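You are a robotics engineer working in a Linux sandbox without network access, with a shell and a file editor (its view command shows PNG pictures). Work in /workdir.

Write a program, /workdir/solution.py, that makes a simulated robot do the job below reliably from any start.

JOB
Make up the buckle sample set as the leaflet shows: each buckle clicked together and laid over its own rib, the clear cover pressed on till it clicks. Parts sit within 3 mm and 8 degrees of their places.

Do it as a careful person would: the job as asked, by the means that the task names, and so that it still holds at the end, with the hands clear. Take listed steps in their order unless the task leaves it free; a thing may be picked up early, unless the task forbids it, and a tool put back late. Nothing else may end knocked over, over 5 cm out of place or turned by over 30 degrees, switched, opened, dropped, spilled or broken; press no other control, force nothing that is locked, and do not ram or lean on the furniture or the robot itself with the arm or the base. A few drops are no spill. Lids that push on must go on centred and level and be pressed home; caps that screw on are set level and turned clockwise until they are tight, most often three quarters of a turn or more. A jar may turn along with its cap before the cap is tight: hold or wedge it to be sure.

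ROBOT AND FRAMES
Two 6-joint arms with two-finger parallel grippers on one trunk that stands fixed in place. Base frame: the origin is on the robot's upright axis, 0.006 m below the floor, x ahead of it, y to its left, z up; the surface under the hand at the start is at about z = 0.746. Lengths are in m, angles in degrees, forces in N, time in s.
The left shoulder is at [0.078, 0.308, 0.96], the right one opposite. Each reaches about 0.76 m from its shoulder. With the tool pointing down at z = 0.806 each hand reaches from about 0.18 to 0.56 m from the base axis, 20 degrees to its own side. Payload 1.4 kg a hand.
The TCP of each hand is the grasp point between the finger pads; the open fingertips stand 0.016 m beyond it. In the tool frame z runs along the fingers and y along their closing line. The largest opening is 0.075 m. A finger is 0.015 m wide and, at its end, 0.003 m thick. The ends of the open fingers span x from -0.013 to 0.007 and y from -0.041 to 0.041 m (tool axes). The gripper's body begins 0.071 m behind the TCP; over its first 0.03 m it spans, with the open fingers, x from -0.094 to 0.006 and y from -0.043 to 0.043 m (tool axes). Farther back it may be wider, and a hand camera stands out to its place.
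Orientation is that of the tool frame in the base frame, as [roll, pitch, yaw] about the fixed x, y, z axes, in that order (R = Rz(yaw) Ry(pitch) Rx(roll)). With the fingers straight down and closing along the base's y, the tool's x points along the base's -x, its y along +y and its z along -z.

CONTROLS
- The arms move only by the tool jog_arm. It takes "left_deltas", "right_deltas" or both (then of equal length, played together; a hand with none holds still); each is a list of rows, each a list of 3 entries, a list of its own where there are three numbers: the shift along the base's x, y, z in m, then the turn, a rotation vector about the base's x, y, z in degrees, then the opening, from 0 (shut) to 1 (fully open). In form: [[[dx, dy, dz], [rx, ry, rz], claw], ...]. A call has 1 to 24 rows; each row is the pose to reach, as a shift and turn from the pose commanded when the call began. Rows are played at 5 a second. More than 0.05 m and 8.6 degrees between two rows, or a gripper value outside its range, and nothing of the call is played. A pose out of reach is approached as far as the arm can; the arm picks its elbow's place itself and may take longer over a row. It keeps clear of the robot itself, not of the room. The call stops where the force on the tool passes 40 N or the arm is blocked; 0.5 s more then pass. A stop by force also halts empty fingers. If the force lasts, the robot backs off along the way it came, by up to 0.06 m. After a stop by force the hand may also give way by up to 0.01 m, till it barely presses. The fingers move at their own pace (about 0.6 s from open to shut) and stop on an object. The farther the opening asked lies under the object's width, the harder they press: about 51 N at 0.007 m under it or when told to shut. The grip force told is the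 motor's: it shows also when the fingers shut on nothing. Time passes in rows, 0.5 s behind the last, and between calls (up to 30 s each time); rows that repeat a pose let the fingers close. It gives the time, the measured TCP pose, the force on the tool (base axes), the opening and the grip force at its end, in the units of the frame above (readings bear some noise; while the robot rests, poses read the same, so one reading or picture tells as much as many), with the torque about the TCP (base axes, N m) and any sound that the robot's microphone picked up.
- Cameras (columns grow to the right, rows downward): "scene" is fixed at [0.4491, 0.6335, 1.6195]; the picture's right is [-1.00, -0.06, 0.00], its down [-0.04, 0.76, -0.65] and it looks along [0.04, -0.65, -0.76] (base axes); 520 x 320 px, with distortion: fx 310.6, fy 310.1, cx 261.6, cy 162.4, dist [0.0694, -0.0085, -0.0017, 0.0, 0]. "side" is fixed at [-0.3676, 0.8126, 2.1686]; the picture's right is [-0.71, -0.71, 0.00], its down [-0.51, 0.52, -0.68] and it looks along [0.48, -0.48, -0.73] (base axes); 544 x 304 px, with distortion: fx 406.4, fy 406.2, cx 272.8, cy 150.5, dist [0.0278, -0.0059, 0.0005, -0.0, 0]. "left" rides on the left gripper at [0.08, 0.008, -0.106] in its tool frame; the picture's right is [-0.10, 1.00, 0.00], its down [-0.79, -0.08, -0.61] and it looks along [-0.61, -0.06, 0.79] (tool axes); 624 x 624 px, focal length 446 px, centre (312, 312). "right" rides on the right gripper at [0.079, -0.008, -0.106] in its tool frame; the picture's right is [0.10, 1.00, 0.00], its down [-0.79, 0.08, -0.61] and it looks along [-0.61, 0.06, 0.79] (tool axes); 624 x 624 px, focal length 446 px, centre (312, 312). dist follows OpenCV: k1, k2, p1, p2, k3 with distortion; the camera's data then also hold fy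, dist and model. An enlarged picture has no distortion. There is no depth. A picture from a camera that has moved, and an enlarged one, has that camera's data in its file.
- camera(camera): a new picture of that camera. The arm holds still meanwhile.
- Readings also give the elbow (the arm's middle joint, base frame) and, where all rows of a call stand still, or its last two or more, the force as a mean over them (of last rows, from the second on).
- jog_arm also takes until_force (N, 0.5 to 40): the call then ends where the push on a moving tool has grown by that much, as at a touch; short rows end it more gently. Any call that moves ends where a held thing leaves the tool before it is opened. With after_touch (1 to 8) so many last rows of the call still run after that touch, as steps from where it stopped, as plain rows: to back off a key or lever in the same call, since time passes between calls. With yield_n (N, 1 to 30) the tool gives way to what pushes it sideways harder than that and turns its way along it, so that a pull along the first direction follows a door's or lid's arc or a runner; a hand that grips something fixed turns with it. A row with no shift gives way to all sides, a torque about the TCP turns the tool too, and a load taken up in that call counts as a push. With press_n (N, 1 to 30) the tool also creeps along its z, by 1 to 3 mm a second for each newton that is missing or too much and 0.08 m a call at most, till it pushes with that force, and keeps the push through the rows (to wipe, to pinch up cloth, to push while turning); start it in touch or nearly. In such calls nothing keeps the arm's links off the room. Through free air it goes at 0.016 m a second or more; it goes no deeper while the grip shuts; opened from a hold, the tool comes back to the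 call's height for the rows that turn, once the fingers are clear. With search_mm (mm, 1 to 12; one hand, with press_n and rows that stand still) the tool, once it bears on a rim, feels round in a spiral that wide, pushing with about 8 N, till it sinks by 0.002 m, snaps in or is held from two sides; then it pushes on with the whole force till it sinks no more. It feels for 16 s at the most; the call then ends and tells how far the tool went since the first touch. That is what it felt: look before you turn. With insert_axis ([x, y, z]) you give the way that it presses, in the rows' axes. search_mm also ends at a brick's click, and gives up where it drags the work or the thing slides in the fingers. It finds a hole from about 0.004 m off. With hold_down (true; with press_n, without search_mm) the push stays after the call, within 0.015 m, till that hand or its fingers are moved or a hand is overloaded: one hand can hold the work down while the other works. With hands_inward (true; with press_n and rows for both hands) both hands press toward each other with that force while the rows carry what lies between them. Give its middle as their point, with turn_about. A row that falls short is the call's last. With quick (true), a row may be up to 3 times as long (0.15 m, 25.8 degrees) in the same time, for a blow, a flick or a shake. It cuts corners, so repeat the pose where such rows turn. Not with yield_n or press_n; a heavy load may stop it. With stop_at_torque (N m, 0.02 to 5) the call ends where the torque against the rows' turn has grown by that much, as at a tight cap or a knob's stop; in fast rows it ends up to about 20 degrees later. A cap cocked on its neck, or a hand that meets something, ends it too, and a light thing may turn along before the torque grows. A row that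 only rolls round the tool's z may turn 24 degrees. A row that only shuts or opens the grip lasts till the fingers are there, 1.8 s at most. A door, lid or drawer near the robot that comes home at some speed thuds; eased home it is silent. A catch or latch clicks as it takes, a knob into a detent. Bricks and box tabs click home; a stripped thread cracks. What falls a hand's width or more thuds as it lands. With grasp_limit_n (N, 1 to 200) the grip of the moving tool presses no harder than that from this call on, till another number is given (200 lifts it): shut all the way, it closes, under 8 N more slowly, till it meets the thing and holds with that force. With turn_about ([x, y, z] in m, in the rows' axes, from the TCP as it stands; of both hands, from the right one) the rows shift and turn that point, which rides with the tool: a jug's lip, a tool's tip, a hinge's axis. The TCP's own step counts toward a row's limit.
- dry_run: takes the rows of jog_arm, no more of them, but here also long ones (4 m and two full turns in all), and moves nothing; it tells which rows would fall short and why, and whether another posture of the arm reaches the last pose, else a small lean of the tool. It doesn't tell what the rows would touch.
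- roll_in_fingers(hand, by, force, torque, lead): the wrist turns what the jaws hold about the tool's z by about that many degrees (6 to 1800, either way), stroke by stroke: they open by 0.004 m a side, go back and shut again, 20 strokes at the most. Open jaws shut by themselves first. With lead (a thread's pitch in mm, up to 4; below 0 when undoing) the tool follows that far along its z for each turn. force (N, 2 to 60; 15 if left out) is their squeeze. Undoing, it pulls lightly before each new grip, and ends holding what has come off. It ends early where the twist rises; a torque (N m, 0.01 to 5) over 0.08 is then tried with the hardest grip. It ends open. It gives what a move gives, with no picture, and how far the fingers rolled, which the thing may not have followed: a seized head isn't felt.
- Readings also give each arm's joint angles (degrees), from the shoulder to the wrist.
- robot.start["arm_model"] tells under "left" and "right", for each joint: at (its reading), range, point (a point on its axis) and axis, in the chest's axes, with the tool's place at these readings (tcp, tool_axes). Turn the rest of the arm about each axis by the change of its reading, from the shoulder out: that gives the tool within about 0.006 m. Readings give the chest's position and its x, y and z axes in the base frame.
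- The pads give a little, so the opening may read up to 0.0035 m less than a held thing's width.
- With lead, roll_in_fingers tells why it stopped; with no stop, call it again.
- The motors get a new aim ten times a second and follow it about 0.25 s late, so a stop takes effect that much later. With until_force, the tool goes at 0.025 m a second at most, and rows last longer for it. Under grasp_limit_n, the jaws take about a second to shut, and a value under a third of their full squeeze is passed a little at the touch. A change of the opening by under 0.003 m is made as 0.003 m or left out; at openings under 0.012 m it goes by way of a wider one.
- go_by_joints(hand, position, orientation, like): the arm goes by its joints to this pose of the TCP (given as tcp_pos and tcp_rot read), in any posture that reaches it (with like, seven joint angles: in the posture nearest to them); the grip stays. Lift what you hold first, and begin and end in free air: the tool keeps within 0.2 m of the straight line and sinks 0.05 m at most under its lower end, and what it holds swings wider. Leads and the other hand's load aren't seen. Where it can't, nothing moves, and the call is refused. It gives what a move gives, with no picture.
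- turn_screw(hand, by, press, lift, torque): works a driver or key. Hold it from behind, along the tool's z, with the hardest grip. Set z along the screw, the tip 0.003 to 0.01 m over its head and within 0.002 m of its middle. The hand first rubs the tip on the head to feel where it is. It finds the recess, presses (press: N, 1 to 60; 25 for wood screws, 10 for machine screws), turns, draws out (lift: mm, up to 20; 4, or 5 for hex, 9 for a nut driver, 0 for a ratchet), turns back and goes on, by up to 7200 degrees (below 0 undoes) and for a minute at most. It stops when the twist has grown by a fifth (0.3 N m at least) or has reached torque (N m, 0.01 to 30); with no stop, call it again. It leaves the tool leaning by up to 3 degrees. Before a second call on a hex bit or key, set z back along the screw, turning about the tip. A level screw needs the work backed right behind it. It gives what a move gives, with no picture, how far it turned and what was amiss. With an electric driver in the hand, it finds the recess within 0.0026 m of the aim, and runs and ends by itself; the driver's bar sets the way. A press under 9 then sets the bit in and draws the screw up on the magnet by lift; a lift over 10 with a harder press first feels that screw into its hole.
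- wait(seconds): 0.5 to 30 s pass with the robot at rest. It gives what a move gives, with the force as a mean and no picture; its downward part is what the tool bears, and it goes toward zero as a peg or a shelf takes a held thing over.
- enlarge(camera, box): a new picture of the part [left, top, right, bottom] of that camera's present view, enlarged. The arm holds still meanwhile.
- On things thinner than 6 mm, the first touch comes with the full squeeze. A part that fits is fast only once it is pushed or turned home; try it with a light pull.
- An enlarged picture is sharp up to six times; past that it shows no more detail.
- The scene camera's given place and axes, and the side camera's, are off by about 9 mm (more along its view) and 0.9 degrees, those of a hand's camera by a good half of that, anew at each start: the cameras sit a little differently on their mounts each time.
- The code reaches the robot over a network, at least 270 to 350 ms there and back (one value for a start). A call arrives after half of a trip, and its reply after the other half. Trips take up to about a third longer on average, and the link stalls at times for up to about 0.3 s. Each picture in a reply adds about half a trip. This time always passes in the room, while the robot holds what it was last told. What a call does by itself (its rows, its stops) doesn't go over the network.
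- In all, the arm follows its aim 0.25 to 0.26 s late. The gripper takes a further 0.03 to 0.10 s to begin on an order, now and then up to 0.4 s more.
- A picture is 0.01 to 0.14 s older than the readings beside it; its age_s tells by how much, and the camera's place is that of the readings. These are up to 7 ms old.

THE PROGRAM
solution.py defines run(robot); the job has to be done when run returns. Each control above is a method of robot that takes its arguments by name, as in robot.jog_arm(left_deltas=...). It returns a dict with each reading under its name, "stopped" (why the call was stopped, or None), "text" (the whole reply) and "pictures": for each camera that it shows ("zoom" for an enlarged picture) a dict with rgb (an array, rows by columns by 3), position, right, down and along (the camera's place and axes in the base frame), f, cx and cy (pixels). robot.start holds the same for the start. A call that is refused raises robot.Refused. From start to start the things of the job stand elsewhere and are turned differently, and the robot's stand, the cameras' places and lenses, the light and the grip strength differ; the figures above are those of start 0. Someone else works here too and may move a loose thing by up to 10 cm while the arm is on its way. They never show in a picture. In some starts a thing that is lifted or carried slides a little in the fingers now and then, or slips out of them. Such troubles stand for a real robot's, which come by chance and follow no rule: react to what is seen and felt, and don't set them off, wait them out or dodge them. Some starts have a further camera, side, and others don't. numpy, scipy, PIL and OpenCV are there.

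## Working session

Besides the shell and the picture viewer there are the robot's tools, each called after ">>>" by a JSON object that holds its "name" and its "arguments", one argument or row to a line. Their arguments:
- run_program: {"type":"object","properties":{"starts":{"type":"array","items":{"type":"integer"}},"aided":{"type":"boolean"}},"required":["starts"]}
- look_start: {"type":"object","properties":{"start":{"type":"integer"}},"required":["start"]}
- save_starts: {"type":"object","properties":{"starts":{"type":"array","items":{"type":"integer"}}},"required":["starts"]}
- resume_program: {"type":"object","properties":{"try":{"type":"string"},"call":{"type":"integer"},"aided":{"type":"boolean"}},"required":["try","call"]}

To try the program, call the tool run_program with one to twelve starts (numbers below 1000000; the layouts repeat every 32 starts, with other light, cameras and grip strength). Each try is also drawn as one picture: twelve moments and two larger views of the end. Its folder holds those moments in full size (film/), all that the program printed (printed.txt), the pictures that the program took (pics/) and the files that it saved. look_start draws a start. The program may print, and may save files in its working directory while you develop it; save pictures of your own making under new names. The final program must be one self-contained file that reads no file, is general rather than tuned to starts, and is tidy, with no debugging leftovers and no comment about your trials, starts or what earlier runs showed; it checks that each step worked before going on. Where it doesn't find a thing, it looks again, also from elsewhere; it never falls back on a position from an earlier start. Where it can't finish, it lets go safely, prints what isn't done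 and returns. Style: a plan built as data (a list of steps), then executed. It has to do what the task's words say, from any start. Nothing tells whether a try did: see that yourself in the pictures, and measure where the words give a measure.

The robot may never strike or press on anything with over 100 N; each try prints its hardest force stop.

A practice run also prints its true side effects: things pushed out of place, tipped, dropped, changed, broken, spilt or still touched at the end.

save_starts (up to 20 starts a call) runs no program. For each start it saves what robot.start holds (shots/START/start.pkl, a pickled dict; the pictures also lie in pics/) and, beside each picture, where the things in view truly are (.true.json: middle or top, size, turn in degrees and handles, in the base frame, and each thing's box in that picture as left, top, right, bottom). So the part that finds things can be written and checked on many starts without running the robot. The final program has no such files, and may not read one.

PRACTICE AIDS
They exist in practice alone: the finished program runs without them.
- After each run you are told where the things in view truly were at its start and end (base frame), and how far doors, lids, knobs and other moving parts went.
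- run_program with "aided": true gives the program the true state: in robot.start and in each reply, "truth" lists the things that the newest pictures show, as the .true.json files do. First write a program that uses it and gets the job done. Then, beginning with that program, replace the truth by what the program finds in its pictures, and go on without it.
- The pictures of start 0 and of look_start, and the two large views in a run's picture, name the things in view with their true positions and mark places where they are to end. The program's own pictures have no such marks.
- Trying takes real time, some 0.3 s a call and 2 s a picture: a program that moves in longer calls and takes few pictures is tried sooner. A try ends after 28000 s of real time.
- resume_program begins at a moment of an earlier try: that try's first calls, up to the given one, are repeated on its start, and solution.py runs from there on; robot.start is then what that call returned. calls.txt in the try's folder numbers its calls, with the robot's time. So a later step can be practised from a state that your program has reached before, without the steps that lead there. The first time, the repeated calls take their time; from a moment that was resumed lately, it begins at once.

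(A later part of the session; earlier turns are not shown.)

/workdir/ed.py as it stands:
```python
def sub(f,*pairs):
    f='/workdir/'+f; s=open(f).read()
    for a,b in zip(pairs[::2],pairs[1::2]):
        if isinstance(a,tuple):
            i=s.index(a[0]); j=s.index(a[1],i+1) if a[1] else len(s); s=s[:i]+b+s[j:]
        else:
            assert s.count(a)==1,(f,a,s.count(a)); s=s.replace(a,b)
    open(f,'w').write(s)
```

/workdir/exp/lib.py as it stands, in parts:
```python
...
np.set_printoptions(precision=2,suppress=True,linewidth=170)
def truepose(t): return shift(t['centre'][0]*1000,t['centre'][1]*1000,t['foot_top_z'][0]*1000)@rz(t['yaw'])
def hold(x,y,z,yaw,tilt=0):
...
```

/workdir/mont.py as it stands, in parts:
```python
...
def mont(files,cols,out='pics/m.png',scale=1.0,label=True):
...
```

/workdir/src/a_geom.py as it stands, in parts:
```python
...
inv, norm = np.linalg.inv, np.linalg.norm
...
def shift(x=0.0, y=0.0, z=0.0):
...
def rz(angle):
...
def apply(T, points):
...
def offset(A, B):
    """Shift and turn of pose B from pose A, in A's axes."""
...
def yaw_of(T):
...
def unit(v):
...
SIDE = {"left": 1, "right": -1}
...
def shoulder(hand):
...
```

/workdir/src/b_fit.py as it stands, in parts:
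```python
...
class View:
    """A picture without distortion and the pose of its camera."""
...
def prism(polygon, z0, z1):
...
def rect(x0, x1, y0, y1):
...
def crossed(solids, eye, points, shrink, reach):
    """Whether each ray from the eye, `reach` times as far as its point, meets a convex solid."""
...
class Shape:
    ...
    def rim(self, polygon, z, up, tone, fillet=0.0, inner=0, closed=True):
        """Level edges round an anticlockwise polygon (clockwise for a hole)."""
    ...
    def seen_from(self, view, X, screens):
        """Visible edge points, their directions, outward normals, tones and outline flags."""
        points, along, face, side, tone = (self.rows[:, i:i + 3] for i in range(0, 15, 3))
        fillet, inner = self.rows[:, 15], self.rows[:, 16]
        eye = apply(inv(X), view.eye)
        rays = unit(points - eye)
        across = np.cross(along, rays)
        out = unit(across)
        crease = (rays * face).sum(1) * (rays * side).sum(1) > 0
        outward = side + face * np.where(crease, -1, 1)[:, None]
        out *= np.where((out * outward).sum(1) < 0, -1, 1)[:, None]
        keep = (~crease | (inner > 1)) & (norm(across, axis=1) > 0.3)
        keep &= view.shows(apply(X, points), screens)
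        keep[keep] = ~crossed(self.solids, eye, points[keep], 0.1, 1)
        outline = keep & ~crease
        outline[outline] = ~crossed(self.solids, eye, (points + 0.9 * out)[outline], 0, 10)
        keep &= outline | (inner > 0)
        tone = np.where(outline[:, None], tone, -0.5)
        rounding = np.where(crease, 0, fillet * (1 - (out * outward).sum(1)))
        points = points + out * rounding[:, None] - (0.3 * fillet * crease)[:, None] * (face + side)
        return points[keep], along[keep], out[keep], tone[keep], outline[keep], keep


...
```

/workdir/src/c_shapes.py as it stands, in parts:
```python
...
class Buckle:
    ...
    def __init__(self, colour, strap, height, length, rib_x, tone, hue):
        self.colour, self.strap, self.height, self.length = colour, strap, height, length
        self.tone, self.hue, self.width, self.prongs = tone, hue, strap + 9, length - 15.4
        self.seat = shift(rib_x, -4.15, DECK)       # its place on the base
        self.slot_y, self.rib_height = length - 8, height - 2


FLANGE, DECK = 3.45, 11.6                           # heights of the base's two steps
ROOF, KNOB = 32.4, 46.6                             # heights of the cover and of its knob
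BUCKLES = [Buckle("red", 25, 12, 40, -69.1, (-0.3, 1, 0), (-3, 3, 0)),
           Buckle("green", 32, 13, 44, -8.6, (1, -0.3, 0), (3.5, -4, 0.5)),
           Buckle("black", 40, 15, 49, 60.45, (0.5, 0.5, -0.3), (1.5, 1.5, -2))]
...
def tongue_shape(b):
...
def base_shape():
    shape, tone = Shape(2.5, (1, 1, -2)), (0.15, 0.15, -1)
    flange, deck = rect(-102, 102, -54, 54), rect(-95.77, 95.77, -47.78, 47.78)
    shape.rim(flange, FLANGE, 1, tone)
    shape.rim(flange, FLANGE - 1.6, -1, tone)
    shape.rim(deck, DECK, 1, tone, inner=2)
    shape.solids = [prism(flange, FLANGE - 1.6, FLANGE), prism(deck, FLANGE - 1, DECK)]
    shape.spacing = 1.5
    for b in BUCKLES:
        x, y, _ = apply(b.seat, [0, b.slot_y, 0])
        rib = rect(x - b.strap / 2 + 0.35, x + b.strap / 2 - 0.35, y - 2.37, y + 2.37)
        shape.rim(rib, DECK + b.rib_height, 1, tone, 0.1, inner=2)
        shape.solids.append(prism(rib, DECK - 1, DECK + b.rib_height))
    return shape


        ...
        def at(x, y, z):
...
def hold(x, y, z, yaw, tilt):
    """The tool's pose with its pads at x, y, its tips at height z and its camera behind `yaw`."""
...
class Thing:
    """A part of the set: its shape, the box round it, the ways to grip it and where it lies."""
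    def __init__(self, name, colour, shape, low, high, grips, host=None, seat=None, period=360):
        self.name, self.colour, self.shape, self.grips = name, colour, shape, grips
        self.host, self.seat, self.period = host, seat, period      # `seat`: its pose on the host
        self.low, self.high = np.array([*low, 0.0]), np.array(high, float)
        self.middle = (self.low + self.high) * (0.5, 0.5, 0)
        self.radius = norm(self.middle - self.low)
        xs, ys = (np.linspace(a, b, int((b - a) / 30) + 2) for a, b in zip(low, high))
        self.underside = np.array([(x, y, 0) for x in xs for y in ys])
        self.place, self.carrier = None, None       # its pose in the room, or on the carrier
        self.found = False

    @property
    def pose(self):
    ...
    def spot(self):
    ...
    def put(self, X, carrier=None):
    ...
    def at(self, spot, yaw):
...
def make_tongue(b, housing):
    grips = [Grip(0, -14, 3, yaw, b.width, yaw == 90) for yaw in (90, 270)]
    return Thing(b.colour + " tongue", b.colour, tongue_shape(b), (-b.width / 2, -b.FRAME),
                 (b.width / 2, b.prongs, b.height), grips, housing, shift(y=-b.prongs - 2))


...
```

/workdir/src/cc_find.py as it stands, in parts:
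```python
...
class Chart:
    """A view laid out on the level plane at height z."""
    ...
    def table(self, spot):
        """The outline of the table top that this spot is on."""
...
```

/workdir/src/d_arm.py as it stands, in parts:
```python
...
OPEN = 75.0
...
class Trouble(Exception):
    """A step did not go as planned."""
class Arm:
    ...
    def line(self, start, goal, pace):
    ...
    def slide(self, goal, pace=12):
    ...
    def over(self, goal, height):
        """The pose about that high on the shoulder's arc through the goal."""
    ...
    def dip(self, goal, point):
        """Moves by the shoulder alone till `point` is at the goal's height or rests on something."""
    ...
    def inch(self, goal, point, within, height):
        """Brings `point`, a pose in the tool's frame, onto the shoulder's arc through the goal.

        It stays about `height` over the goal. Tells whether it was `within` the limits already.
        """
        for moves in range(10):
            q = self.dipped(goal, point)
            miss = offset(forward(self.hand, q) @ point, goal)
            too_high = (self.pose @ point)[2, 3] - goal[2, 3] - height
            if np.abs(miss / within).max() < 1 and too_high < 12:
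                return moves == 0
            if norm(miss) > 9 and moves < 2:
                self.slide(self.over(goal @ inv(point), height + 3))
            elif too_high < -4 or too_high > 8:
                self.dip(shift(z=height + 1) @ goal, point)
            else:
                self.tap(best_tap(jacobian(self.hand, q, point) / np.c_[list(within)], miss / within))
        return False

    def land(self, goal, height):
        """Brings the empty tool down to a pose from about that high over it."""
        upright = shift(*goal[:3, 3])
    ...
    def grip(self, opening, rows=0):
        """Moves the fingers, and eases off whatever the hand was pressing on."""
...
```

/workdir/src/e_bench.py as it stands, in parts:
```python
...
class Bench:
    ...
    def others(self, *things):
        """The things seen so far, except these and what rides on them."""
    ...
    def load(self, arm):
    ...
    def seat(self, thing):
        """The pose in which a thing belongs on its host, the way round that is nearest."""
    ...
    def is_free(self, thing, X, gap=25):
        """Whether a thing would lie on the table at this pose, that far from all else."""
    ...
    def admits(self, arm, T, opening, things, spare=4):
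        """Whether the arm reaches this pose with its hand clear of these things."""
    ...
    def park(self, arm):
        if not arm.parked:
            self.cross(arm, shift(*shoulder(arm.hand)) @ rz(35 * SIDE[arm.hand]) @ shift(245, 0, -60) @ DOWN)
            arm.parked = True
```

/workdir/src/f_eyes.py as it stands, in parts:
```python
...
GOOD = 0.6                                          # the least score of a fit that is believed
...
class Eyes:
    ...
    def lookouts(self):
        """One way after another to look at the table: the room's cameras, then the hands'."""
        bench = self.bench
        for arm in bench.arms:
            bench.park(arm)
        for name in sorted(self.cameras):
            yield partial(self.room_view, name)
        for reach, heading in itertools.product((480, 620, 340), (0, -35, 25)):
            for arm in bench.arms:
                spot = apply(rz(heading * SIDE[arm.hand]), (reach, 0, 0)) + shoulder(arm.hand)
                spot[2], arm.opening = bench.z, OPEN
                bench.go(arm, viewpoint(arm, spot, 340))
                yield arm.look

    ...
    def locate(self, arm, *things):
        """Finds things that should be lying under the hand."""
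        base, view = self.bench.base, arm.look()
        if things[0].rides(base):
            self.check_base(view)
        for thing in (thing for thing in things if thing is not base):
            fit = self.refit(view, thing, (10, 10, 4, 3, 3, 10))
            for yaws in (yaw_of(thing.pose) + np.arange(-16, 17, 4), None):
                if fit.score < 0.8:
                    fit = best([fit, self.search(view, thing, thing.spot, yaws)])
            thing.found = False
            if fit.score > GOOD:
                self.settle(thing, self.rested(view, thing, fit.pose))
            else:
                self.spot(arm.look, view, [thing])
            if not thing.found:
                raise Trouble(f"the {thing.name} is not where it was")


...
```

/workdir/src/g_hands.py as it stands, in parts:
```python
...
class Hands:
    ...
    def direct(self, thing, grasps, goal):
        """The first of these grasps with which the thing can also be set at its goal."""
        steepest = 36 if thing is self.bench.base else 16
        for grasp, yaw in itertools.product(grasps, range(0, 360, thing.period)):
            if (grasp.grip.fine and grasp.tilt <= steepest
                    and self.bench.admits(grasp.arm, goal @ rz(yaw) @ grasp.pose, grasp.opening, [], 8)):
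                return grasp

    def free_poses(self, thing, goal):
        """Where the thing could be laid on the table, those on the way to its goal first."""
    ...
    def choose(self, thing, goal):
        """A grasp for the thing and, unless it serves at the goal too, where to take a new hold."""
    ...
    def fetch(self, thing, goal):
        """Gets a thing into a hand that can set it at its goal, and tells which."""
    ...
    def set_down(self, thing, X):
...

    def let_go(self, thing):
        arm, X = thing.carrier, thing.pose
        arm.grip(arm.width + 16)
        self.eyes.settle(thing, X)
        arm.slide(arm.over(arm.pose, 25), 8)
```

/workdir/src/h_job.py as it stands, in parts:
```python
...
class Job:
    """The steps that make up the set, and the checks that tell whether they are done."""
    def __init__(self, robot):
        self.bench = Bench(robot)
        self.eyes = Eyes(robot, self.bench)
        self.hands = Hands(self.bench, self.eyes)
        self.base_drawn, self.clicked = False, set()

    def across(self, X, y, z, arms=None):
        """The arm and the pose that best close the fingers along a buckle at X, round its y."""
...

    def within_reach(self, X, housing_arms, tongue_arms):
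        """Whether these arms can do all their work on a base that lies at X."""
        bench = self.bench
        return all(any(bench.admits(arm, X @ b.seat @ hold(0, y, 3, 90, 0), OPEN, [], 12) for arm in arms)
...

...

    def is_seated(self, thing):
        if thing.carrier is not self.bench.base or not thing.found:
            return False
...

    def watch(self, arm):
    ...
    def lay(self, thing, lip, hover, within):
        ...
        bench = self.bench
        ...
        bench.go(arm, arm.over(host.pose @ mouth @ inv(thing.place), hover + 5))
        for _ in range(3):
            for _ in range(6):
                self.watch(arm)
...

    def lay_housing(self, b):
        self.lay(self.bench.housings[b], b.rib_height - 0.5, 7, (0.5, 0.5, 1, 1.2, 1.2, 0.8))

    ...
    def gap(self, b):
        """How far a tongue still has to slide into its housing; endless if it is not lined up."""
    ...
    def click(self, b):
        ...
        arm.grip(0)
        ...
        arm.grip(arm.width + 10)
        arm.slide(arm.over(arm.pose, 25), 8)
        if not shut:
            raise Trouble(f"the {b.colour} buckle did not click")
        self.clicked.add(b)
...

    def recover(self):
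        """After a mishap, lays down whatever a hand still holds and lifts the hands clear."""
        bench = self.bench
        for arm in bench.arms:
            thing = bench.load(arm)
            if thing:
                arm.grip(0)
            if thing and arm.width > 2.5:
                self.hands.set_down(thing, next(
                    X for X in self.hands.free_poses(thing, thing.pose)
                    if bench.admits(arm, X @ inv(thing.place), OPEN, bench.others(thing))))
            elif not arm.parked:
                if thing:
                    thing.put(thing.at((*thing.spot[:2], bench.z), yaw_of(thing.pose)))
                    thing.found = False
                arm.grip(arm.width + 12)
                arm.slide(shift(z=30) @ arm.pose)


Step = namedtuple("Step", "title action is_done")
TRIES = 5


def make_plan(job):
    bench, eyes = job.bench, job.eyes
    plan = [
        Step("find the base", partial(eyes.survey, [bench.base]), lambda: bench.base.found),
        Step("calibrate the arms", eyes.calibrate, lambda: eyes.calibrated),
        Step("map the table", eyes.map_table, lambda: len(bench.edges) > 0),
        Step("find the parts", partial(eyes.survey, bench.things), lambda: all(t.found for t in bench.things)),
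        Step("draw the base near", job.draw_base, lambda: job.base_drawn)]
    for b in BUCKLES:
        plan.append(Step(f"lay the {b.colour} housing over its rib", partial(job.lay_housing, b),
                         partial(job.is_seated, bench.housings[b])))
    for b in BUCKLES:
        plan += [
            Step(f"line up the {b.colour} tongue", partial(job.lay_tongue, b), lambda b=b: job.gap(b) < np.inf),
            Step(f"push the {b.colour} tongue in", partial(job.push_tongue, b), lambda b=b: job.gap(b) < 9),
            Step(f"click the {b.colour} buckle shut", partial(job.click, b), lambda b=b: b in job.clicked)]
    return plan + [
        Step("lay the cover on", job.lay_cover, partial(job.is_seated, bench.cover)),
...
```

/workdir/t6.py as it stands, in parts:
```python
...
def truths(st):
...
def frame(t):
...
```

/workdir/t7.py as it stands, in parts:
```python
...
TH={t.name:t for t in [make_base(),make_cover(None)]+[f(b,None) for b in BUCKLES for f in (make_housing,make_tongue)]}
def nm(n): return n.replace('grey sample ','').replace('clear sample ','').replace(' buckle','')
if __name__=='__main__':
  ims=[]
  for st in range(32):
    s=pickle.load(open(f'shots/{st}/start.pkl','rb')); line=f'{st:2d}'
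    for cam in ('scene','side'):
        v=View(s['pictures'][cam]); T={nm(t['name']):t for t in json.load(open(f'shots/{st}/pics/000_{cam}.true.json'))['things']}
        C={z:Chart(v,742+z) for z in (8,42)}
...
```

View /workdir/pics/m.png

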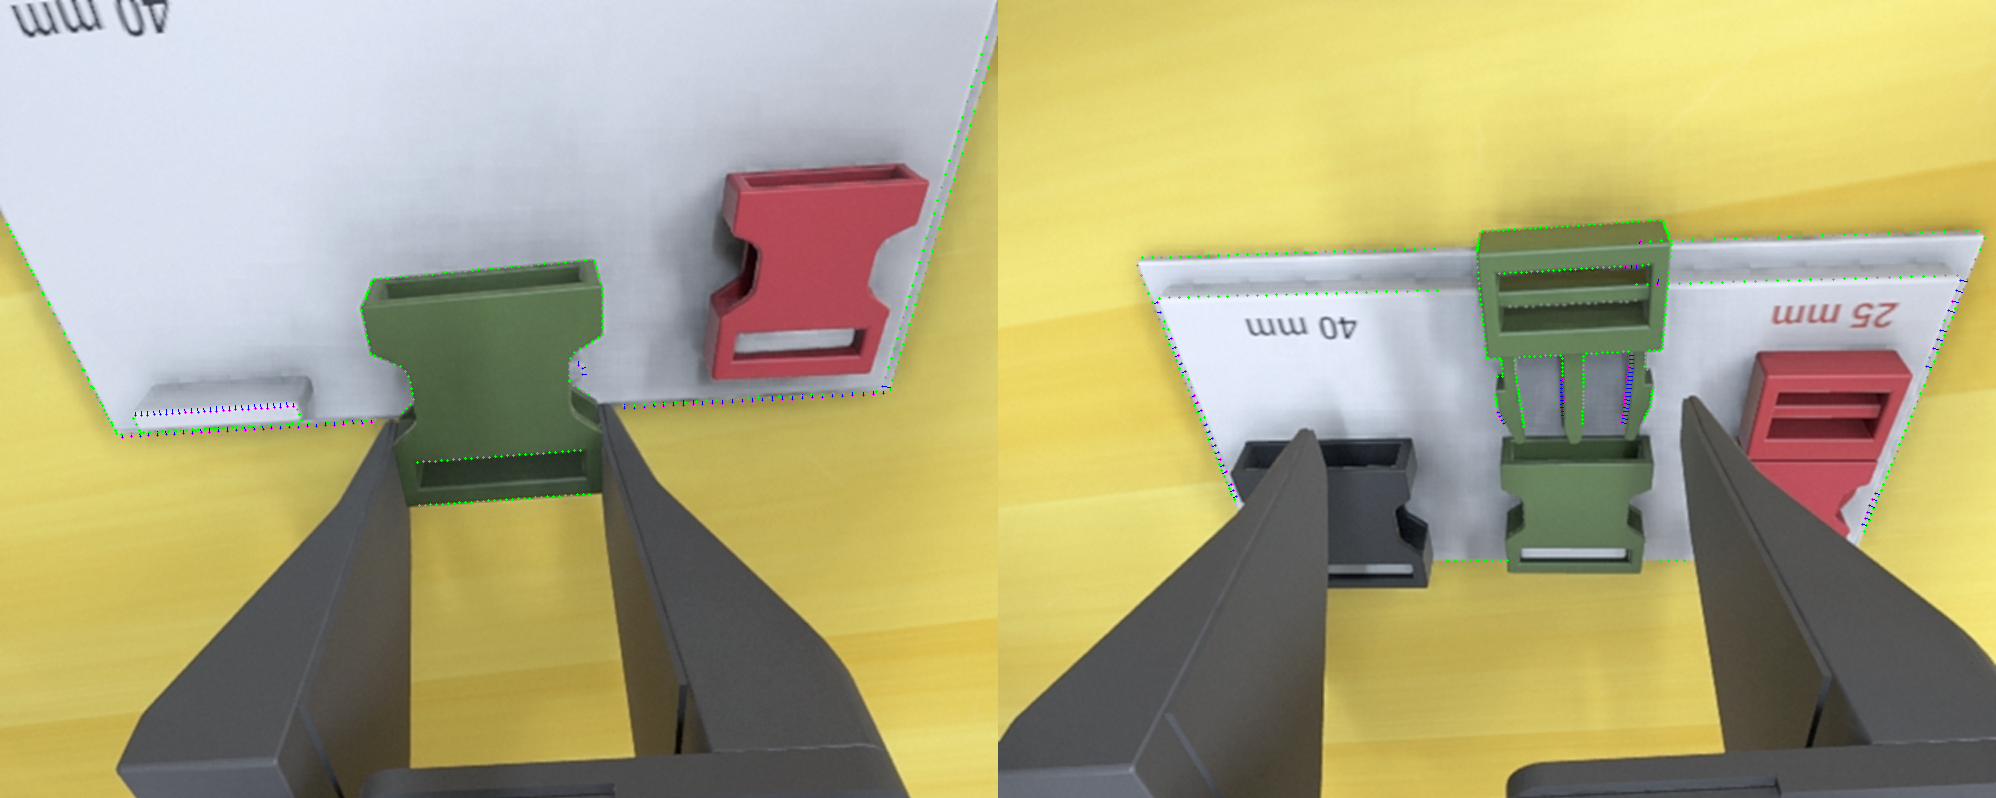

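```bash
cd /workdir && python3 - <<'E'
from ed import sub
sub('src/b_fit.py',
'''        outline = keep & ~crease
        outline[outline] = ~crossed(self.solids, eye, (points + 0.9 * out)[outline], 0, 10)
        keep &= outline | (inner > 0)
''','''        backed = np.zeros((3, len(points)), bool)   # whether more of the thing lies just outside
        for row, beyond in zip(backed, (0.15, 0.9, 1.5)):
            row[keep] = crossed(self.solids, eye, (points + beyond * out)[keep], 0, 10)
        outline = keep & ~crease & ~backed[0] & ~backed[1]
        keep &= outline | (inner > 0) & backed[2]
''')
E
python3 c7.py; python3 t16.py 'runs/023_start3/v0[2-4]*.pkl' 'runs/023_start0/v0[2-4]*.pkl'
```

```text
84
fy=53.94, zf=3.72, th=1.91, dx=95.8, dy=47.71, rz_=0.03, ry_=0.07, rt=2.38, rw=0.39
  score [0.7  0.76 0.81 0.83 0.83 0.87 0.89 0.92] med 0.99 res 0.04
fy=53.95, zf=3.73, th=1.93, dx=95.79, dy=47.7, rz_=0.02, ry_=0.07, rt=2.38, rw=0.39
  score [0.72 0.79 0.79 0.84 0.87 0.89 0.9  0.91] med 0.99 res 0.039
023_start0/v023.pkl | base [493.4 -52.5 748.8] s1.00/249 m0.65 2nd 0.34
023_start0/v025.pkl | red housi [29.2 -0.7 10.4] s1.00/111 m0.66 2nd 0.52 | base [342.1  16.9 746.3] s0.98/178 m0.52 2nd 0.67
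023_start0/v026.pkl | red housi [29.2 -0.7 10.5] s1.00/111 m0.64 2nd 0.54 | base [342.1  17.4 746.5] s0.95/174 m0.51 2nd 0.70
023_start0/v027.pkl | red housi [29.2 -0.7 10.4] s1.00/111 m0.66 2nd 0.54 | base [342.   17.6 746. ] s0.96/224 m0.55 2nd 0.82
023_start0/v028.pkl | red housi [29.2 -0.7 10.5] s1.00/111 m0.66 2nd 0.54 | base [341.8  17.4 747. ] s0.95/204 m0.55 2nd 0.75
023_start0/v029.pkl | red housi [29.2 -0.7 10.4] s1.00/111 m0.66 2nd 0.54 | base [342.1  17.4 746.2] s0.97/224 m0.55 2nd 0.83
023_start0/v030.pkl | red housi [29.2 -0.7 10.5] s1.00/111 m0.66 2nd 0.54 | base [342.1  17.5 746.4] s0.96/184 m0.51 2nd 0.80
023_start0/v031.pkl | red housi [29.2 -0.7 10.4] s1.00/111 m0.66 2nd 0.54 | base [342.   17.4 746.2] s0.97/224 m0.55 2nd 0.83
023_start0/v032.pkl | red housi [29.2 -0.7 10.5] s1.00/111 m0.66 2nd 0.54 | base [341.8  17.4 746.6] s0.96/182 m0.51 2nd 0.70
023_start0/v033.pkl | red housi [29.2 -0.7 10.4] s1.00/111 m0.66 2nd 0.54 | base [341.7  17.2 746.9] s0.96/182 m0.51 2nd 0.70
023_start0/v034.pkl | red housi [29.2 -0.7 10.3] s1.00/111 m0.66 2nd 0.54 | base [341.6  17.2 747.1] s0.92/207 m0.54 2nd 0.75
023_start0/v035.pkl | red housi [29.2 -0.7 10.5] s1.00/111 m0.66 2nd 0.54 | base [341.6  17.3 747.2] s0.92/207 m0.54 2nd 0.75
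023_start0/v036.pkl | red housi [29.2 -0.7 10.5] s1.00/111 m0.66 2nd 0.53 | base [342.1  17.5 746.2] s0.97/226 m0.56 2nd 0.82
023_start0/v038.pkl | red housi [30.4 -0.2 19.9] s0.99/133 m0.74 2nd 0.49 | base [341.9  17.7 746. ] s0.99/232 m0.54 2nd 0.83
023_start0/v039.pkl | red housi [30.4 -0.2 20. ] s0.99/133 m0.74 2nd 0.50 | base [342.2  17.8 746.1] s1.00/228 m0.54 2nd 0.82
023_start0/v040.pkl | red housi [30.4 -0.3 20. ] s0.99/133 m0.74 2nd 0.49 | base [341.9  17.8 746.1] s0.99/221 m0.54 2nd 0.71
023_start0/v041.pkl | red housi [30.4 -0.3 20. ] s0.99/133 m0.74 2nd 0.50 | base [342.   17.9 745.9] s1.00/230 m0.54 2nd 0.74
023_start0/v042.pkl | red housi [30.4 -0.3 20. ] s0.83/133 m0.68 2nd 0.71 | base [337.6  19.7 746. ] s1.00/232 m0.56 2nd 0.92
023_start0/v043.pkl | base [338.   19.7 746.3] s1.00/212 m0.56 2nd 0.75
023_start3/v023.pkl | base [372.4 -19.3 736.6] s0.91/399 m0.55 2nd 0.27
023_start3/v025.pkl | red housi [31.6 -1.  14.4] s1.00/126 m0.71 2nd 0.49 | base [348.6  17.4 735.4] s0.99/172 m0.50 2nd 0.68
023_start3/v026.pkl | red housi [31.6 -1.  14.3] s0.99/126 m0.71 2nd 0.49 | base [349.   17.8 735.4] s1.00/173 m0.50 2nd 0.68
023_start3/v027.pkl | red housi [31.6 -1.  14.3] s0.99/126 m0.71 2nd 0.50 | base [349.2  17.8 735.1] s1.00/173 m0.50 2nd 0.67
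023_start3/v028.pkl | red housi [31.6 -1.  14.3] s0.83/126 m0.63 2nd 0.65 | base [345.2  19.6 734.9] s1.00/159 m0.48 2nd 0.63
023_start3/v029.pkl | base [346.   19.5 734.8] s1.00/170 m0.50 2nd 0.70
023_start3/v031.pkl | green hou [34.2  0.  18.7] s1.00/155 m0.53 2nd 0.53 | base [344.5  19.2 736.2] s0.99/193 m0.56 2nd 0.55
023_start3/v032.pkl | green hou [34.2  0.  18.6] s1.00/155 m0.53 2nd 0.53 | base [344.9  19.4 736.4] s0.98/193 m0.56 2nd 0.56
023_start3/v033.pkl | green hou [34.2 -0.  18.5] s0.82/154 m0.45 2nd 0.83 | base [339.9  22.7 736. ] s1.00/114 m0.48 2nd 0.37
023_start3/v034.pkl | base [339.9  22.2 736.4] s0.99/187 m0.56 2nd 0.50
023_start3/v037.pkl | black hou [38.1  0.4 17.7] s0.99/175 m0.43 2nd 0.71 | base [339.8  21.9 736.4] s0.96/70 m0.37 2nd 0.49
023_start3/v038.pkl | black hou [38.2  0.4 17.6] s0.99/176 m0.43 2nd 0.71 | base [339.6  21.9 736.7] s0.92/75 m0.37 2nd 0.51
023_start3/v039.pkl | black hou [38.1  0.5 18. ] s0.81/174 m0.37 2nd 0.90 | base [335.3  18.1 736.6] s0.79/61 m0.31 2nd 0.42
023_start3/v040.pkl | base [336.5  19.  736.8] s0.96/74 m0.38 2nd 0.59
023_start3/v042.pkl | red tongu [-14.6  -0.2  17.4] s0.96/113 m0.56 2nd 0.80 | base [336.2  20.1 736.7] s0.91/127 m0.45 2nd 0.47
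023_start3/v043.pkl | red tongu [-14.4  -0.1  17.5] s0.97/116 m0.56 2nd 0.74 | base [336.4  20.2 737.2] s1.00/124 m0.46 2nd 0.46
023_start3/v044.pkl | red tongu [-14.2  -0.   17.4] s0.83/140 m0.60 2nd 0.92 | base [336.1  19.3 736.8] s0.93/110 m0.42 2nd 0.36
023_start3/v045.pkl | base [336.4  20.4 737.1] s0.99/160 m0.48 2nd 0.68
023_start3/v046.pkl | base [337.5  20.9 737.1] s0.98/41 m0.31 2nd 0.58
023_start3/v047.pkl | base [336.7  17.9 737. ] s1.00/332 m0.62 2nd 0.77
023_start3/v048.pkl | base [338.2  19.8 736.1] s1.00/224 m0.57 2nd 0.77
023_start3/v049.pkl | red tongu [-14.5  -0.   18.7] s0.81/95 m0.45 2nd 0.76 | base [336.1  20.5 736.7] s0.99/147 m0.48 2nd 0.83
```

```bash
cd /workdir && python3 - <<'E'
from ed import sub
sub('src/c_shapes.py',"rect(-102, 102, -54, 54), rect(-95.77, 95.77, -47.78, 47.78)","rect(-102, 102, -53.95, 53.95), rect(-95.8, 95.8, -47.7, 47.7)",
"shape.rim(flange, FLANGE - 1.6,","shape.rim(flange, FLANGE - 1.9,","prism(flange, FLANGE - 1.6,","prism(flange, FLANGE - 1.9,","FLANGE, DECK = 3.45, 11.6","FLANGE, DECK = 3.73, 11.6","-4.15, DECK","-4.08, DECK",
"        self.found = False\n","        self.found, self.hands = False, list(SIDE)  # `hands`: those that may set it in its seat\n",
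'''    return Thing(b.colour + " tongue", b.colour, tongue_shape(b), (-b.width / 2, -b.FRAME),
                 (b.width / 2, b.prongs, b.height), grips, housing, shift(y=-b.prongs - 2))
''','''    tongue = Thing(b.colour + " tongue", b.colour, tongue_shape(b), (-b.width / 2, -b.FRAME),
                   (b.width / 2, b.prongs, b.height), grips, housing, shift(y=-b.prongs - 1.5))
    tongue.hands = ["right"]
    return tongue
''')
sub('src/g_hands.py',"if (grasp.grip.fine and grasp.tilt <= steepest\n","if (grasp.grip.fine and grasp.tilt <= steepest and grasp.arm.hand in thing.hands\n")
sub('src/d_arm.py','''miss / within))
        return False
''','''miss / within))
        if np.abs(miss / within).max() > 3:
            raise Trouble(f"the {self.hand} hand does not come to its place")
        return False
''')
sub('src/f_eyes.py','''            thing.found = False
            if fit.score > GOOD:
''','''            thing.found = False
            if fit.score > (0.4 if norm(offset(thing.pose, fit.pose)) < 6 else GOOD):
''')
sub('src/h_job.py',
"        self.base_drawn, self.clicked = False, set()\n","        self.upset, self.clicked = False, set()\n",
("    def within_reach(","    def is_seated"),'''    def suits(self, X, spare):
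        """Whether the arms can do all their work on a base at X, with that much to spare.

        The right hand has to come down on the tongues' seats from the side, clear of the housings.
        """
        bench = self.bench
        left, right = bench.arms
        for b in BUCKLES:
            housing, tongue = (X @ b.seat @ hold(0, y, 3, 90, 0) for y in (b.slot_y, -b.prongs - 16))
            ahead = np.degrees(np.arcsin(unit((tongue[:3, 3] - shoulder("right"))[:2]) @ X[:2, 1]))
            if not (bench.admits(left, housing, OPEN, [], spare) and ahead < 8 - spare
                    and bench.admits(right, shift(-spare) @ tongue, OPEN, [], spare)):
                return False
        return bench.is_free(bench.base, X, 2 * spare)

    def base_is_ready(self):
        bench = self.bench
        return any(map(self.is_seated, bench.housings.values())) or self.suits(bench.base.pose, 8)

    def draw_base(self):
        """Sets the base down where both arms can work on it."""
        bench, base = self.bench, self.bench.base
        steps = itertools.product(range(-30, 101, 10), range(-200, 201, 10), range(-30, 31, 5))
        poses = (shift(365 + x, y, bench.z) @ rz(yaw - 130) for x, y, yaw in sorted(steps, key=norm))
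        goal = next((X for X in poses if self.suits(X, 14)), None)
        if goal is None:
            raise Trouble("there is no room to work in")
        arm = self.hands.fetch(base, goal)
        self.hands.set_down(base, goal)
        self.eyes.locate(arm, base)

''',
("        for _ in range(3):\n            for _ in range(6):","    def lay_housing"),'''        error = np.eye(4)
        for _ in range(4):
            for _ in range(5):
                self.watch(arm)
                if arm.inch(error @ host.pose @ mouth, thing.place, within, hover):
                    break
            arm.dip(shift(z=-2) @ host.pose @ seat, thing.place)
            self.watch(arm)
            if (np.abs(offset(host.pose @ seat, thing.pose)[:3]) < (2, 2, 3.5)).all():
                self.hands.let_go(thing)
                self.eyes.locate(arm, thing)
                return
            if thing in bench.housings.values():
                error = self.depth_error(arm, host.pose @ mouth)
            arm.dip(shift(z=hover + 2) @ host.pose @ mouth, thing.place)
        raise Trouble(f"the {thing.name} does not go into its seat")

    def depth_error(self, arm, rest):
        """How far off the camera sees the thing in a hand, given that it rests at this height."""
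        thing = self.bench.load(arm)
        point = apply(thing.pose, [0, thing.grips[0].y, 0])
        sight = point - (arm.pose @ arm.mount)[:3, 3]
        return shift(*sight / sight[2] * np.clip(apply(inv(rest), point)[2], -1.2, 1.2))

''',
"b.rib_height - 0.5, 7","b.rib_height, 7",
("    def recover(self):",None),'''    def recover(self):
        """After a mishap, lays down whatever a hand still holds and lifts the hands clear."""
        bench = self.bench
        for arm in bench.arms:
            thing = bench.load(arm)
            if thing:
                arm.grip(0)
            if thing and arm.width > 2.5:
                self.hands.put_aside(thing)
            elif not arm.parked:
                if thing:
                    thing.put(thing.at((*thing.spot[:2], bench.z), yaw_of(thing.pose)))
                    thing.found = False
                arm.grip(arm.width + 12)
                arm.slide(shift(z=30) @ arm.pose)
        self.upset = False


Step = namedtuple("Step", "title action is_done")
MOST_STEPS, MOST_FAILURES = 150, 6


def make_plan(job):
    bench, eyes = job.bench, job.eyes
    plan = [
        Step("let go safely", job.recover, lambda: not job.upset),
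        Step("find the base", partial(eyes.survey, [bench.base]), lambda: bench.base.found),
        Step("calibrate the arms", eyes.calibrate, lambda: eyes.calibrated),
        Step("map the table", eyes.map_table, lambda: len(bench.edges) > 0),
        Step("find the parts", partial(eyes.survey, bench.things), lambda: all(t.found for t in bench.things)),
        Step("draw the base near", job.draw_base, job.base_is_ready)]
    for b in BUCKLES:
        plan.append(Step(f"lay the {b.colour} housing over its rib", partial(job.lay_housing, b),
                         partial(job.is_seated, bench.housings[b])))
    for b in BUCKLES:
        plan += [
            Step(f"line up the {b.colour} tongue", partial(job.lay_tongue, b), lambda b=b: job.gap(b) < np.inf),
            Step(f"push the {b.colour} tongue in", partial(job.push_tongue, b), lambda b=b: job.gap(b) < 9),
            Step(f"click the {b.colour} buckle shut", partial(job.click, b), lambda b=b: b in job.clicked)]
    return plan + [
        Step("lay the cover on", job.lay_cover, partial(job.is_seated, bench.cover)),
        Step("press the cover home", job.press_cover, lambda: bench.cover in job.clicked),
        Step("take the hands away", bench.withdraw, lambda: all(arm.parked for arm in bench.arms))]


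def execute(plan, job, errors):
    """Carries out the first step that is not done, over and over, till none is left or one keeps failing."""
    failures = Counter()
    for _ in range(MOST_STEPS):
        step = next((step for step in plan if not step.is_done()), None)
        if step is None or failures[step.title] >= MOST_FAILURES:
            return
        try:
            step.action()
        except errors as trouble:
            print(f"{step.title}: {trouble}")
            job.upset = True
        failures[step.title] += not step.is_done()


def run(robot):
    job, errors = Job(robot), (Trouble, robot.Refused)
    plan = make_plan(job)
    execute(plan, job, errors)
    execute([plan[0], plan[-1]], job, errors)
    undone = [step.title for step in plan if not step.is_done()]
    print("Not done: " + "; ".join(undone) if undone else "The set is made up.")
''')
sub('src/g_hands.py','''    def let_go(self, thing):
''','''    def put_aside(self, thing):
        """Lays a held thing on the nearest free place or, failing one, on what lies under it."""
        bench, arm = self.bench, thing.carrier
        poses = (X for X in self.free_poses(thing, thing.pose)
                 if bench.admits(arm, X @ inv(thing.place), OPEN, bench.others(thing)))
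        self.set_down(thing, next(poses, thing.at((*thing.spot[:2], bench.z), yaw_of(thing.pose))))

    def let_go(self, thing):
''',"        arm.slide(arm.over(arm.pose, 25), 8)\n","        arm.slide(arm.over(arm.pose, 25), 8)\n        arm.grip(OPEN)\n")
sub('src/e_bench.py','''            arm.parked = True
''','''            arm.parked = True

    def withdraw(self):
        for arm in self.arms:
            self.park(arm)
''')
sub('src/f_eyes.py','''        for arm in bench.arms:
            bench.park(arm)
        for name in sorted''','''        bench.withdraw()
        for name in sorted''','''        for arm in bench.arms:
            bench.park(arm)
        for name, camera''','''        bench.withdraw()
        for name, camera''')
E
cat t13.py
```

```text
from rv import *
for f in sorted(glob.glob('runs/023*/v0[234]*.pkl')):
    v,d=rview(f)
    if v.f>500: continue
    for n,X,scr,sc in d['fits']:
        if n=='base' or n not in TH: continue
        S=TH[n].shape; out=''
        for hue in (4,0):
            S.hue=hue; F=Fit(v,S,X,(10,10,8,3,3,10),(1,1,1),scr); out+=f'  hue{hue} z {F.pose[2,3]-d["state"]["z"]:5.1f} sc {F.score:.2f}'
        print(f[9:],f'{n:14s}',d['state']['things'][n][1],out,np.sqrt(np.diag(F.cov))[:3])
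```

```bash
cd /workdir && cat > plan.py <<'E'
from t7 import *
import types,sys
def sim(st,mod=None):
    R=types.SimpleNamespace(start=pickle.load(open(f'shots/{st}/start.pkl','rb'))); job=Job(R); b=job.bench
    T={nm(n):t for n,t in truths(st).items()}; b.z=1000*T['base']['foot_top_z'][0]
    for t in b.things:
        if t.name in T: t.put(frame(T[t.name]))
    b.edges=ConvexHull(np.vstack([Chart(View(R.start['pictures']['scene']),b.z).table(b.base.spot),apply(b.base.pose,1.5*b.base.underside)[:,:2]])).equations
    if mod: mod(b)
    out=[]
    def fetch(thing,goal):
        s=''
        for _ in range(4):
            g,stop=job.hands.choose(thing,goal)
            if g is None: s+='NONE'; break
            s+=f'{g.arm.hand[0]}{g.tilt}'
            if stop is None: break
            thing.put(stop); s+='>'
        out.append(s); thing.put(goal,None if thing is b.base else b.base)
    job.hands.fetch=fetch; job.hands.set_down=lambda *a:0; job.eyes.locate=lambda *a:0
    t0=time.time(); job.draw_base(); out.append(str(np.r_[b.base.spot[:2],yaw_of(b.base.pose)].round()))
    for t in b.things[1:]:
        if t.found: fetch(t,b.seat(t))
    out.append(''.join(job.across(b.base.pose@k.seat,y,5)[0].hand[0] for k in BUCKLES for y in (-65,15)))
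    print(st,*out,round(time.time()-t0),flush=True)
if __name__=='__main__':
  for st in map(int,sys.argv[1:]) if sys.argv[1:] else range(32):
    try: sim(st)
    except Trouble as e: print(st,e)
E
python3 plan.py
```

```text
0 l2 [ 365.    0. -140.] l16 l0 l22>l0 r4 r0 r34>r0 r48>r0 llllll 0
1 l0 [ 355.    0. -140.] l0 l6 l36>l0 r0 r0 r0 r28>r0 llllll 0
2 l0 [ 365.    0. -140.] l38>l8 l0 l10 r0 r0 r36>r0 r36>r0 llllll 1
3 l0 [ 365.    0. -140.] l12 l0 l38>l8 r0 r0 r28>r0 l48>r0 llllll 1
4 l0 [ 345.    0. -140.] l0 l0 l22>l2 r0 r16 r8 l30>l6 llllll 0
5 r0 [ 365.    0. -140.] l0 l32>l8 l32>l8 r0 r0 r0 r24>r0 llllll 1
6 there is no room to work in
7 r0 [ 365.    0. -140.] l16 l28>l8 l0 r0 r16 r4 r0 llllll 0
8 r0 [ 365.    0. -140.] l8 l8 l44>l8 r0 r0 r16 r24>r0 llllll 0
9 l0 [ 365.    0. -140.] l22>l6 l0 l28>l0 r0 r0 r22>r0 r38>r0 llllll 1
10 r0 [ 365.    0. -140.] l0 l0 l0 r0 r4 r36>r0 r34>r0 llllll 0
11 r0 [ 365.    0. -140.] l12 l0 l16 r0 r40>r0 r30>r0 r50>r0 llllll 0
12 there is no room to work in
13 l0 [ 365.    0. -140.] l0 l0 l30>l8 r0 r0 r14 r32>r0 llllll 0
14 r0 [ 335.  -30. -140.] l16 l46>r2 l0 r0 r0 r6 r26>r0 llllll 0
15 there is no room to work in
16 there is no room to work in
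17 l2 [ 365.    0. -140.] l8 l0 l2 r0 r12 r0 r44>r0 llllll 0
18 there is no room to work in
19 r0 [ 345.    0. -135.] r30>r0 l0 l34>r0 r0 r0 r8 r40>r0 llllll 1
20 r0 [ 365.    0. -140.] l16 l38>r2 l50>l8 r0 r0 r22>r0 r30>r0 llllll 1
21 r0 [ 365.    0. -140.] r40>r2 l0>l8 l6 r8 r0 r6 r22>r0 llllll 1
22 r0 [ 355.   10. -135.] l24>r0 l2 l0 r0 r0 r14 r32>r0 llllll 0
23 r0 [ 365.    0. -140.] r26>r2 r0 l20>l8 r0 r30>r0 r0 r48>r0 llllll 1
24 there is no room to work in
25 l0 [ 365.    0. -140.] l48>l8 l12 l50>l8 r0 r0 r0 r38>r0 llllll 1
26 l0 [ 375.   10. -140.] l0 l0>l0 l0 r22>r0 NONE NONE l32>l4 llllll 1
27 there is no room to work in
28 r0 [ 365.    0. -140.] l16 l0 l26>l8 r0 r0 r14 r48>r0 llllll 0
29 r0 [ 345.    0. -135.] l0 l2 l0 r0 r0 r10 l30>r0 llllll 0
30 l0 [ 365.    0. -140.] l16 l14 l0 r0 r6 r0 r38>r0 llllll 0
31 l0 [ 365.    0. -140.] l26>l8 l2 l0 r0 r0 r14 r42>r0 llllll 0
```

```bash
cd /workdir && python3 - <<'E'
from ed import sub
sub('src/h_job.py',"ahead < 8 - spare","ahead < 16 - spare","X, 2 * spare)","X, 8 + spare)","range(-30, 101, 10), range(-200","range(-60, 101, 10), range(-200")
E
python3 plan.py; cat > lay_map.py <<'E'
from t7 import *
ims=[]
for st in (6,12,15,16,18,24,27,26):
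    im=np.full((400,700,3),255,np.uint8); T={nm(n):t for n,t in truths(st).items()}
    for n,t in TH.items():
        if n in T:
            P=apply(frame(T[n]),[(x,y,0) for x,y in rect(t.low[0],t.high[0],t.low[1],t.high[1])]); Q=np.c_[350-P[:,1]/2,450-P[:,0]/2].astype(np.int32); cv2.polylines(im,[Q],True,(0,0,0)); cv2.line(im,tuple(Q[0]),tuple(Q[1]),(0,0,255),2)
    cv2.circle(im,(350,450-365//2),3,(255,0,0)); cv2.putText(im,str(st),(5,20),0,.6,(0,0,0)); ims.append(im)
mont.mont(ims,3,scale=.8)
E
python3 lay_map.py
```

```text
0 l2 [ 365.    0. -135.] l16 l0 l22>l0 r4 r0 r34>r0 r48>r0 llllll 1
1 l0 [ 365.    0. -135.] l0 l6 l36>l8 r0 r0 r0 r28>r0 llllll 0
2 l0 [ 365.    0. -135.] l38>l8 l0 l10 r0 r0 r36>r0 r36>r0 llllll 1
3 l0 [ 365.    0. -135.] l12 l0 l38>l8 r0 r0 r28>r0 l48>r0 llllll 1
4 l0 [ 355.    0. -135.] l0 l0 l22>l0 r0 r16 r8 l30>r0 llllll 1
5 r0 [ 365.    0. -135.] l0 l32>l8 l32>l8 r0 r0 r0 r24>r0 llllll 1
6 there is no room to work in
7 r0 [ 365.    0. -130.] l16 l28>l8 l0 r0 r16 r4 r0 llllll 0
8 r0 [ 365.    0. -130.] l8 l8 l44>r0 r0 r0 r16 r24>r0 llllll 0
9 l0 [ 365.    0. -130.] l22>l8 l0 l28>l0 r0 r0 r22>r0 r38>r0 llllll 1
10 r0 [ 365.    0. -135.] l0 l0 l0 r0 r4 r36>r0 r34>r0 llllll 0
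11 r0 [ 365.    0. -135.] l12 l0 l16 r0 r40>r0 r30>r0 r50>r0 llllll 1
12 there is no room to work in
13 l0 [ 365.    0. -135.] l0 l0 l30>l8 r0 r0 r14 r32>r0 llllll 0
14 r0 [ 345.  -20. -140.] l16 l46>r2 l0 r0 r0 r6 r26>r0 llllll 0
15 r0 [ 335.  -30. -140.] l8 l16 l0 r16 r0 r20>r0 r36>r0 llllll 1
16 l0 [ 335.  -20. -140.] l4 l14 l26>l6 r16 r0 r12 r34>r0 llllll 1
17 l2 [ 365.    0. -135.] l8 l0 l2 r0 r12 r0 r44>r0 llllll 0
18 r0 [ 355.  -10. -140.] l2 l0 l16 r0 r0 r2 r34>r0 llllll 0
19 r0 [ 355.    0. -130.] r30>r0 l0 l34>r0 r0 r0 r8 r40>r0 llllll 1
20 r0 [ 365.    0. -130.] l16 l38>r8 l50>l8 r0 r0 r22>r0 r30>r0 llllll 1
21 r0 [ 365.    0. -135.] r40>r6 l0>l8 l6 r8 r0 r6 r22>r0 llllll 1
22 r0 [ 365.    0. -130.] r22>r0 l2 l0 r0 r0 r14 r32>r0 llllll 0
23 r0 [ 365.    0. -135.] r26>r6 r0 l20>r0 r0 r30>r0 r0 r48>r0 llllll 1
24 there is no room to work in
25 l0 [ 365.    0. -130.] l48>l8 l12 l50>l8 r0 r0 r0 r38>r0 llllll 1
26 l0 [ 365.   10. -130.] l0 l2>l0 l0 r22>r0 NONE NONE l38>l4 llllll 1
27 there is no room to work in
28 r0 [ 365.    0. -135.] l16 l0 l26>l8 r0 r0 r14 r48>r0 llllll 0
29 r0 [ 355.    0. -130.] l0 l2 l0 r0 r0 r10 l30>r0 llllll 0
30 l0 [ 365.    0. -135.] l16 l14 l0 r0 r6 r0 r38>r0 llllll 0
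31 l0 [ 365.    0. -135.] l26>l8 l2 l0 r0 r0 r14 r42>r0 llllll 0
```

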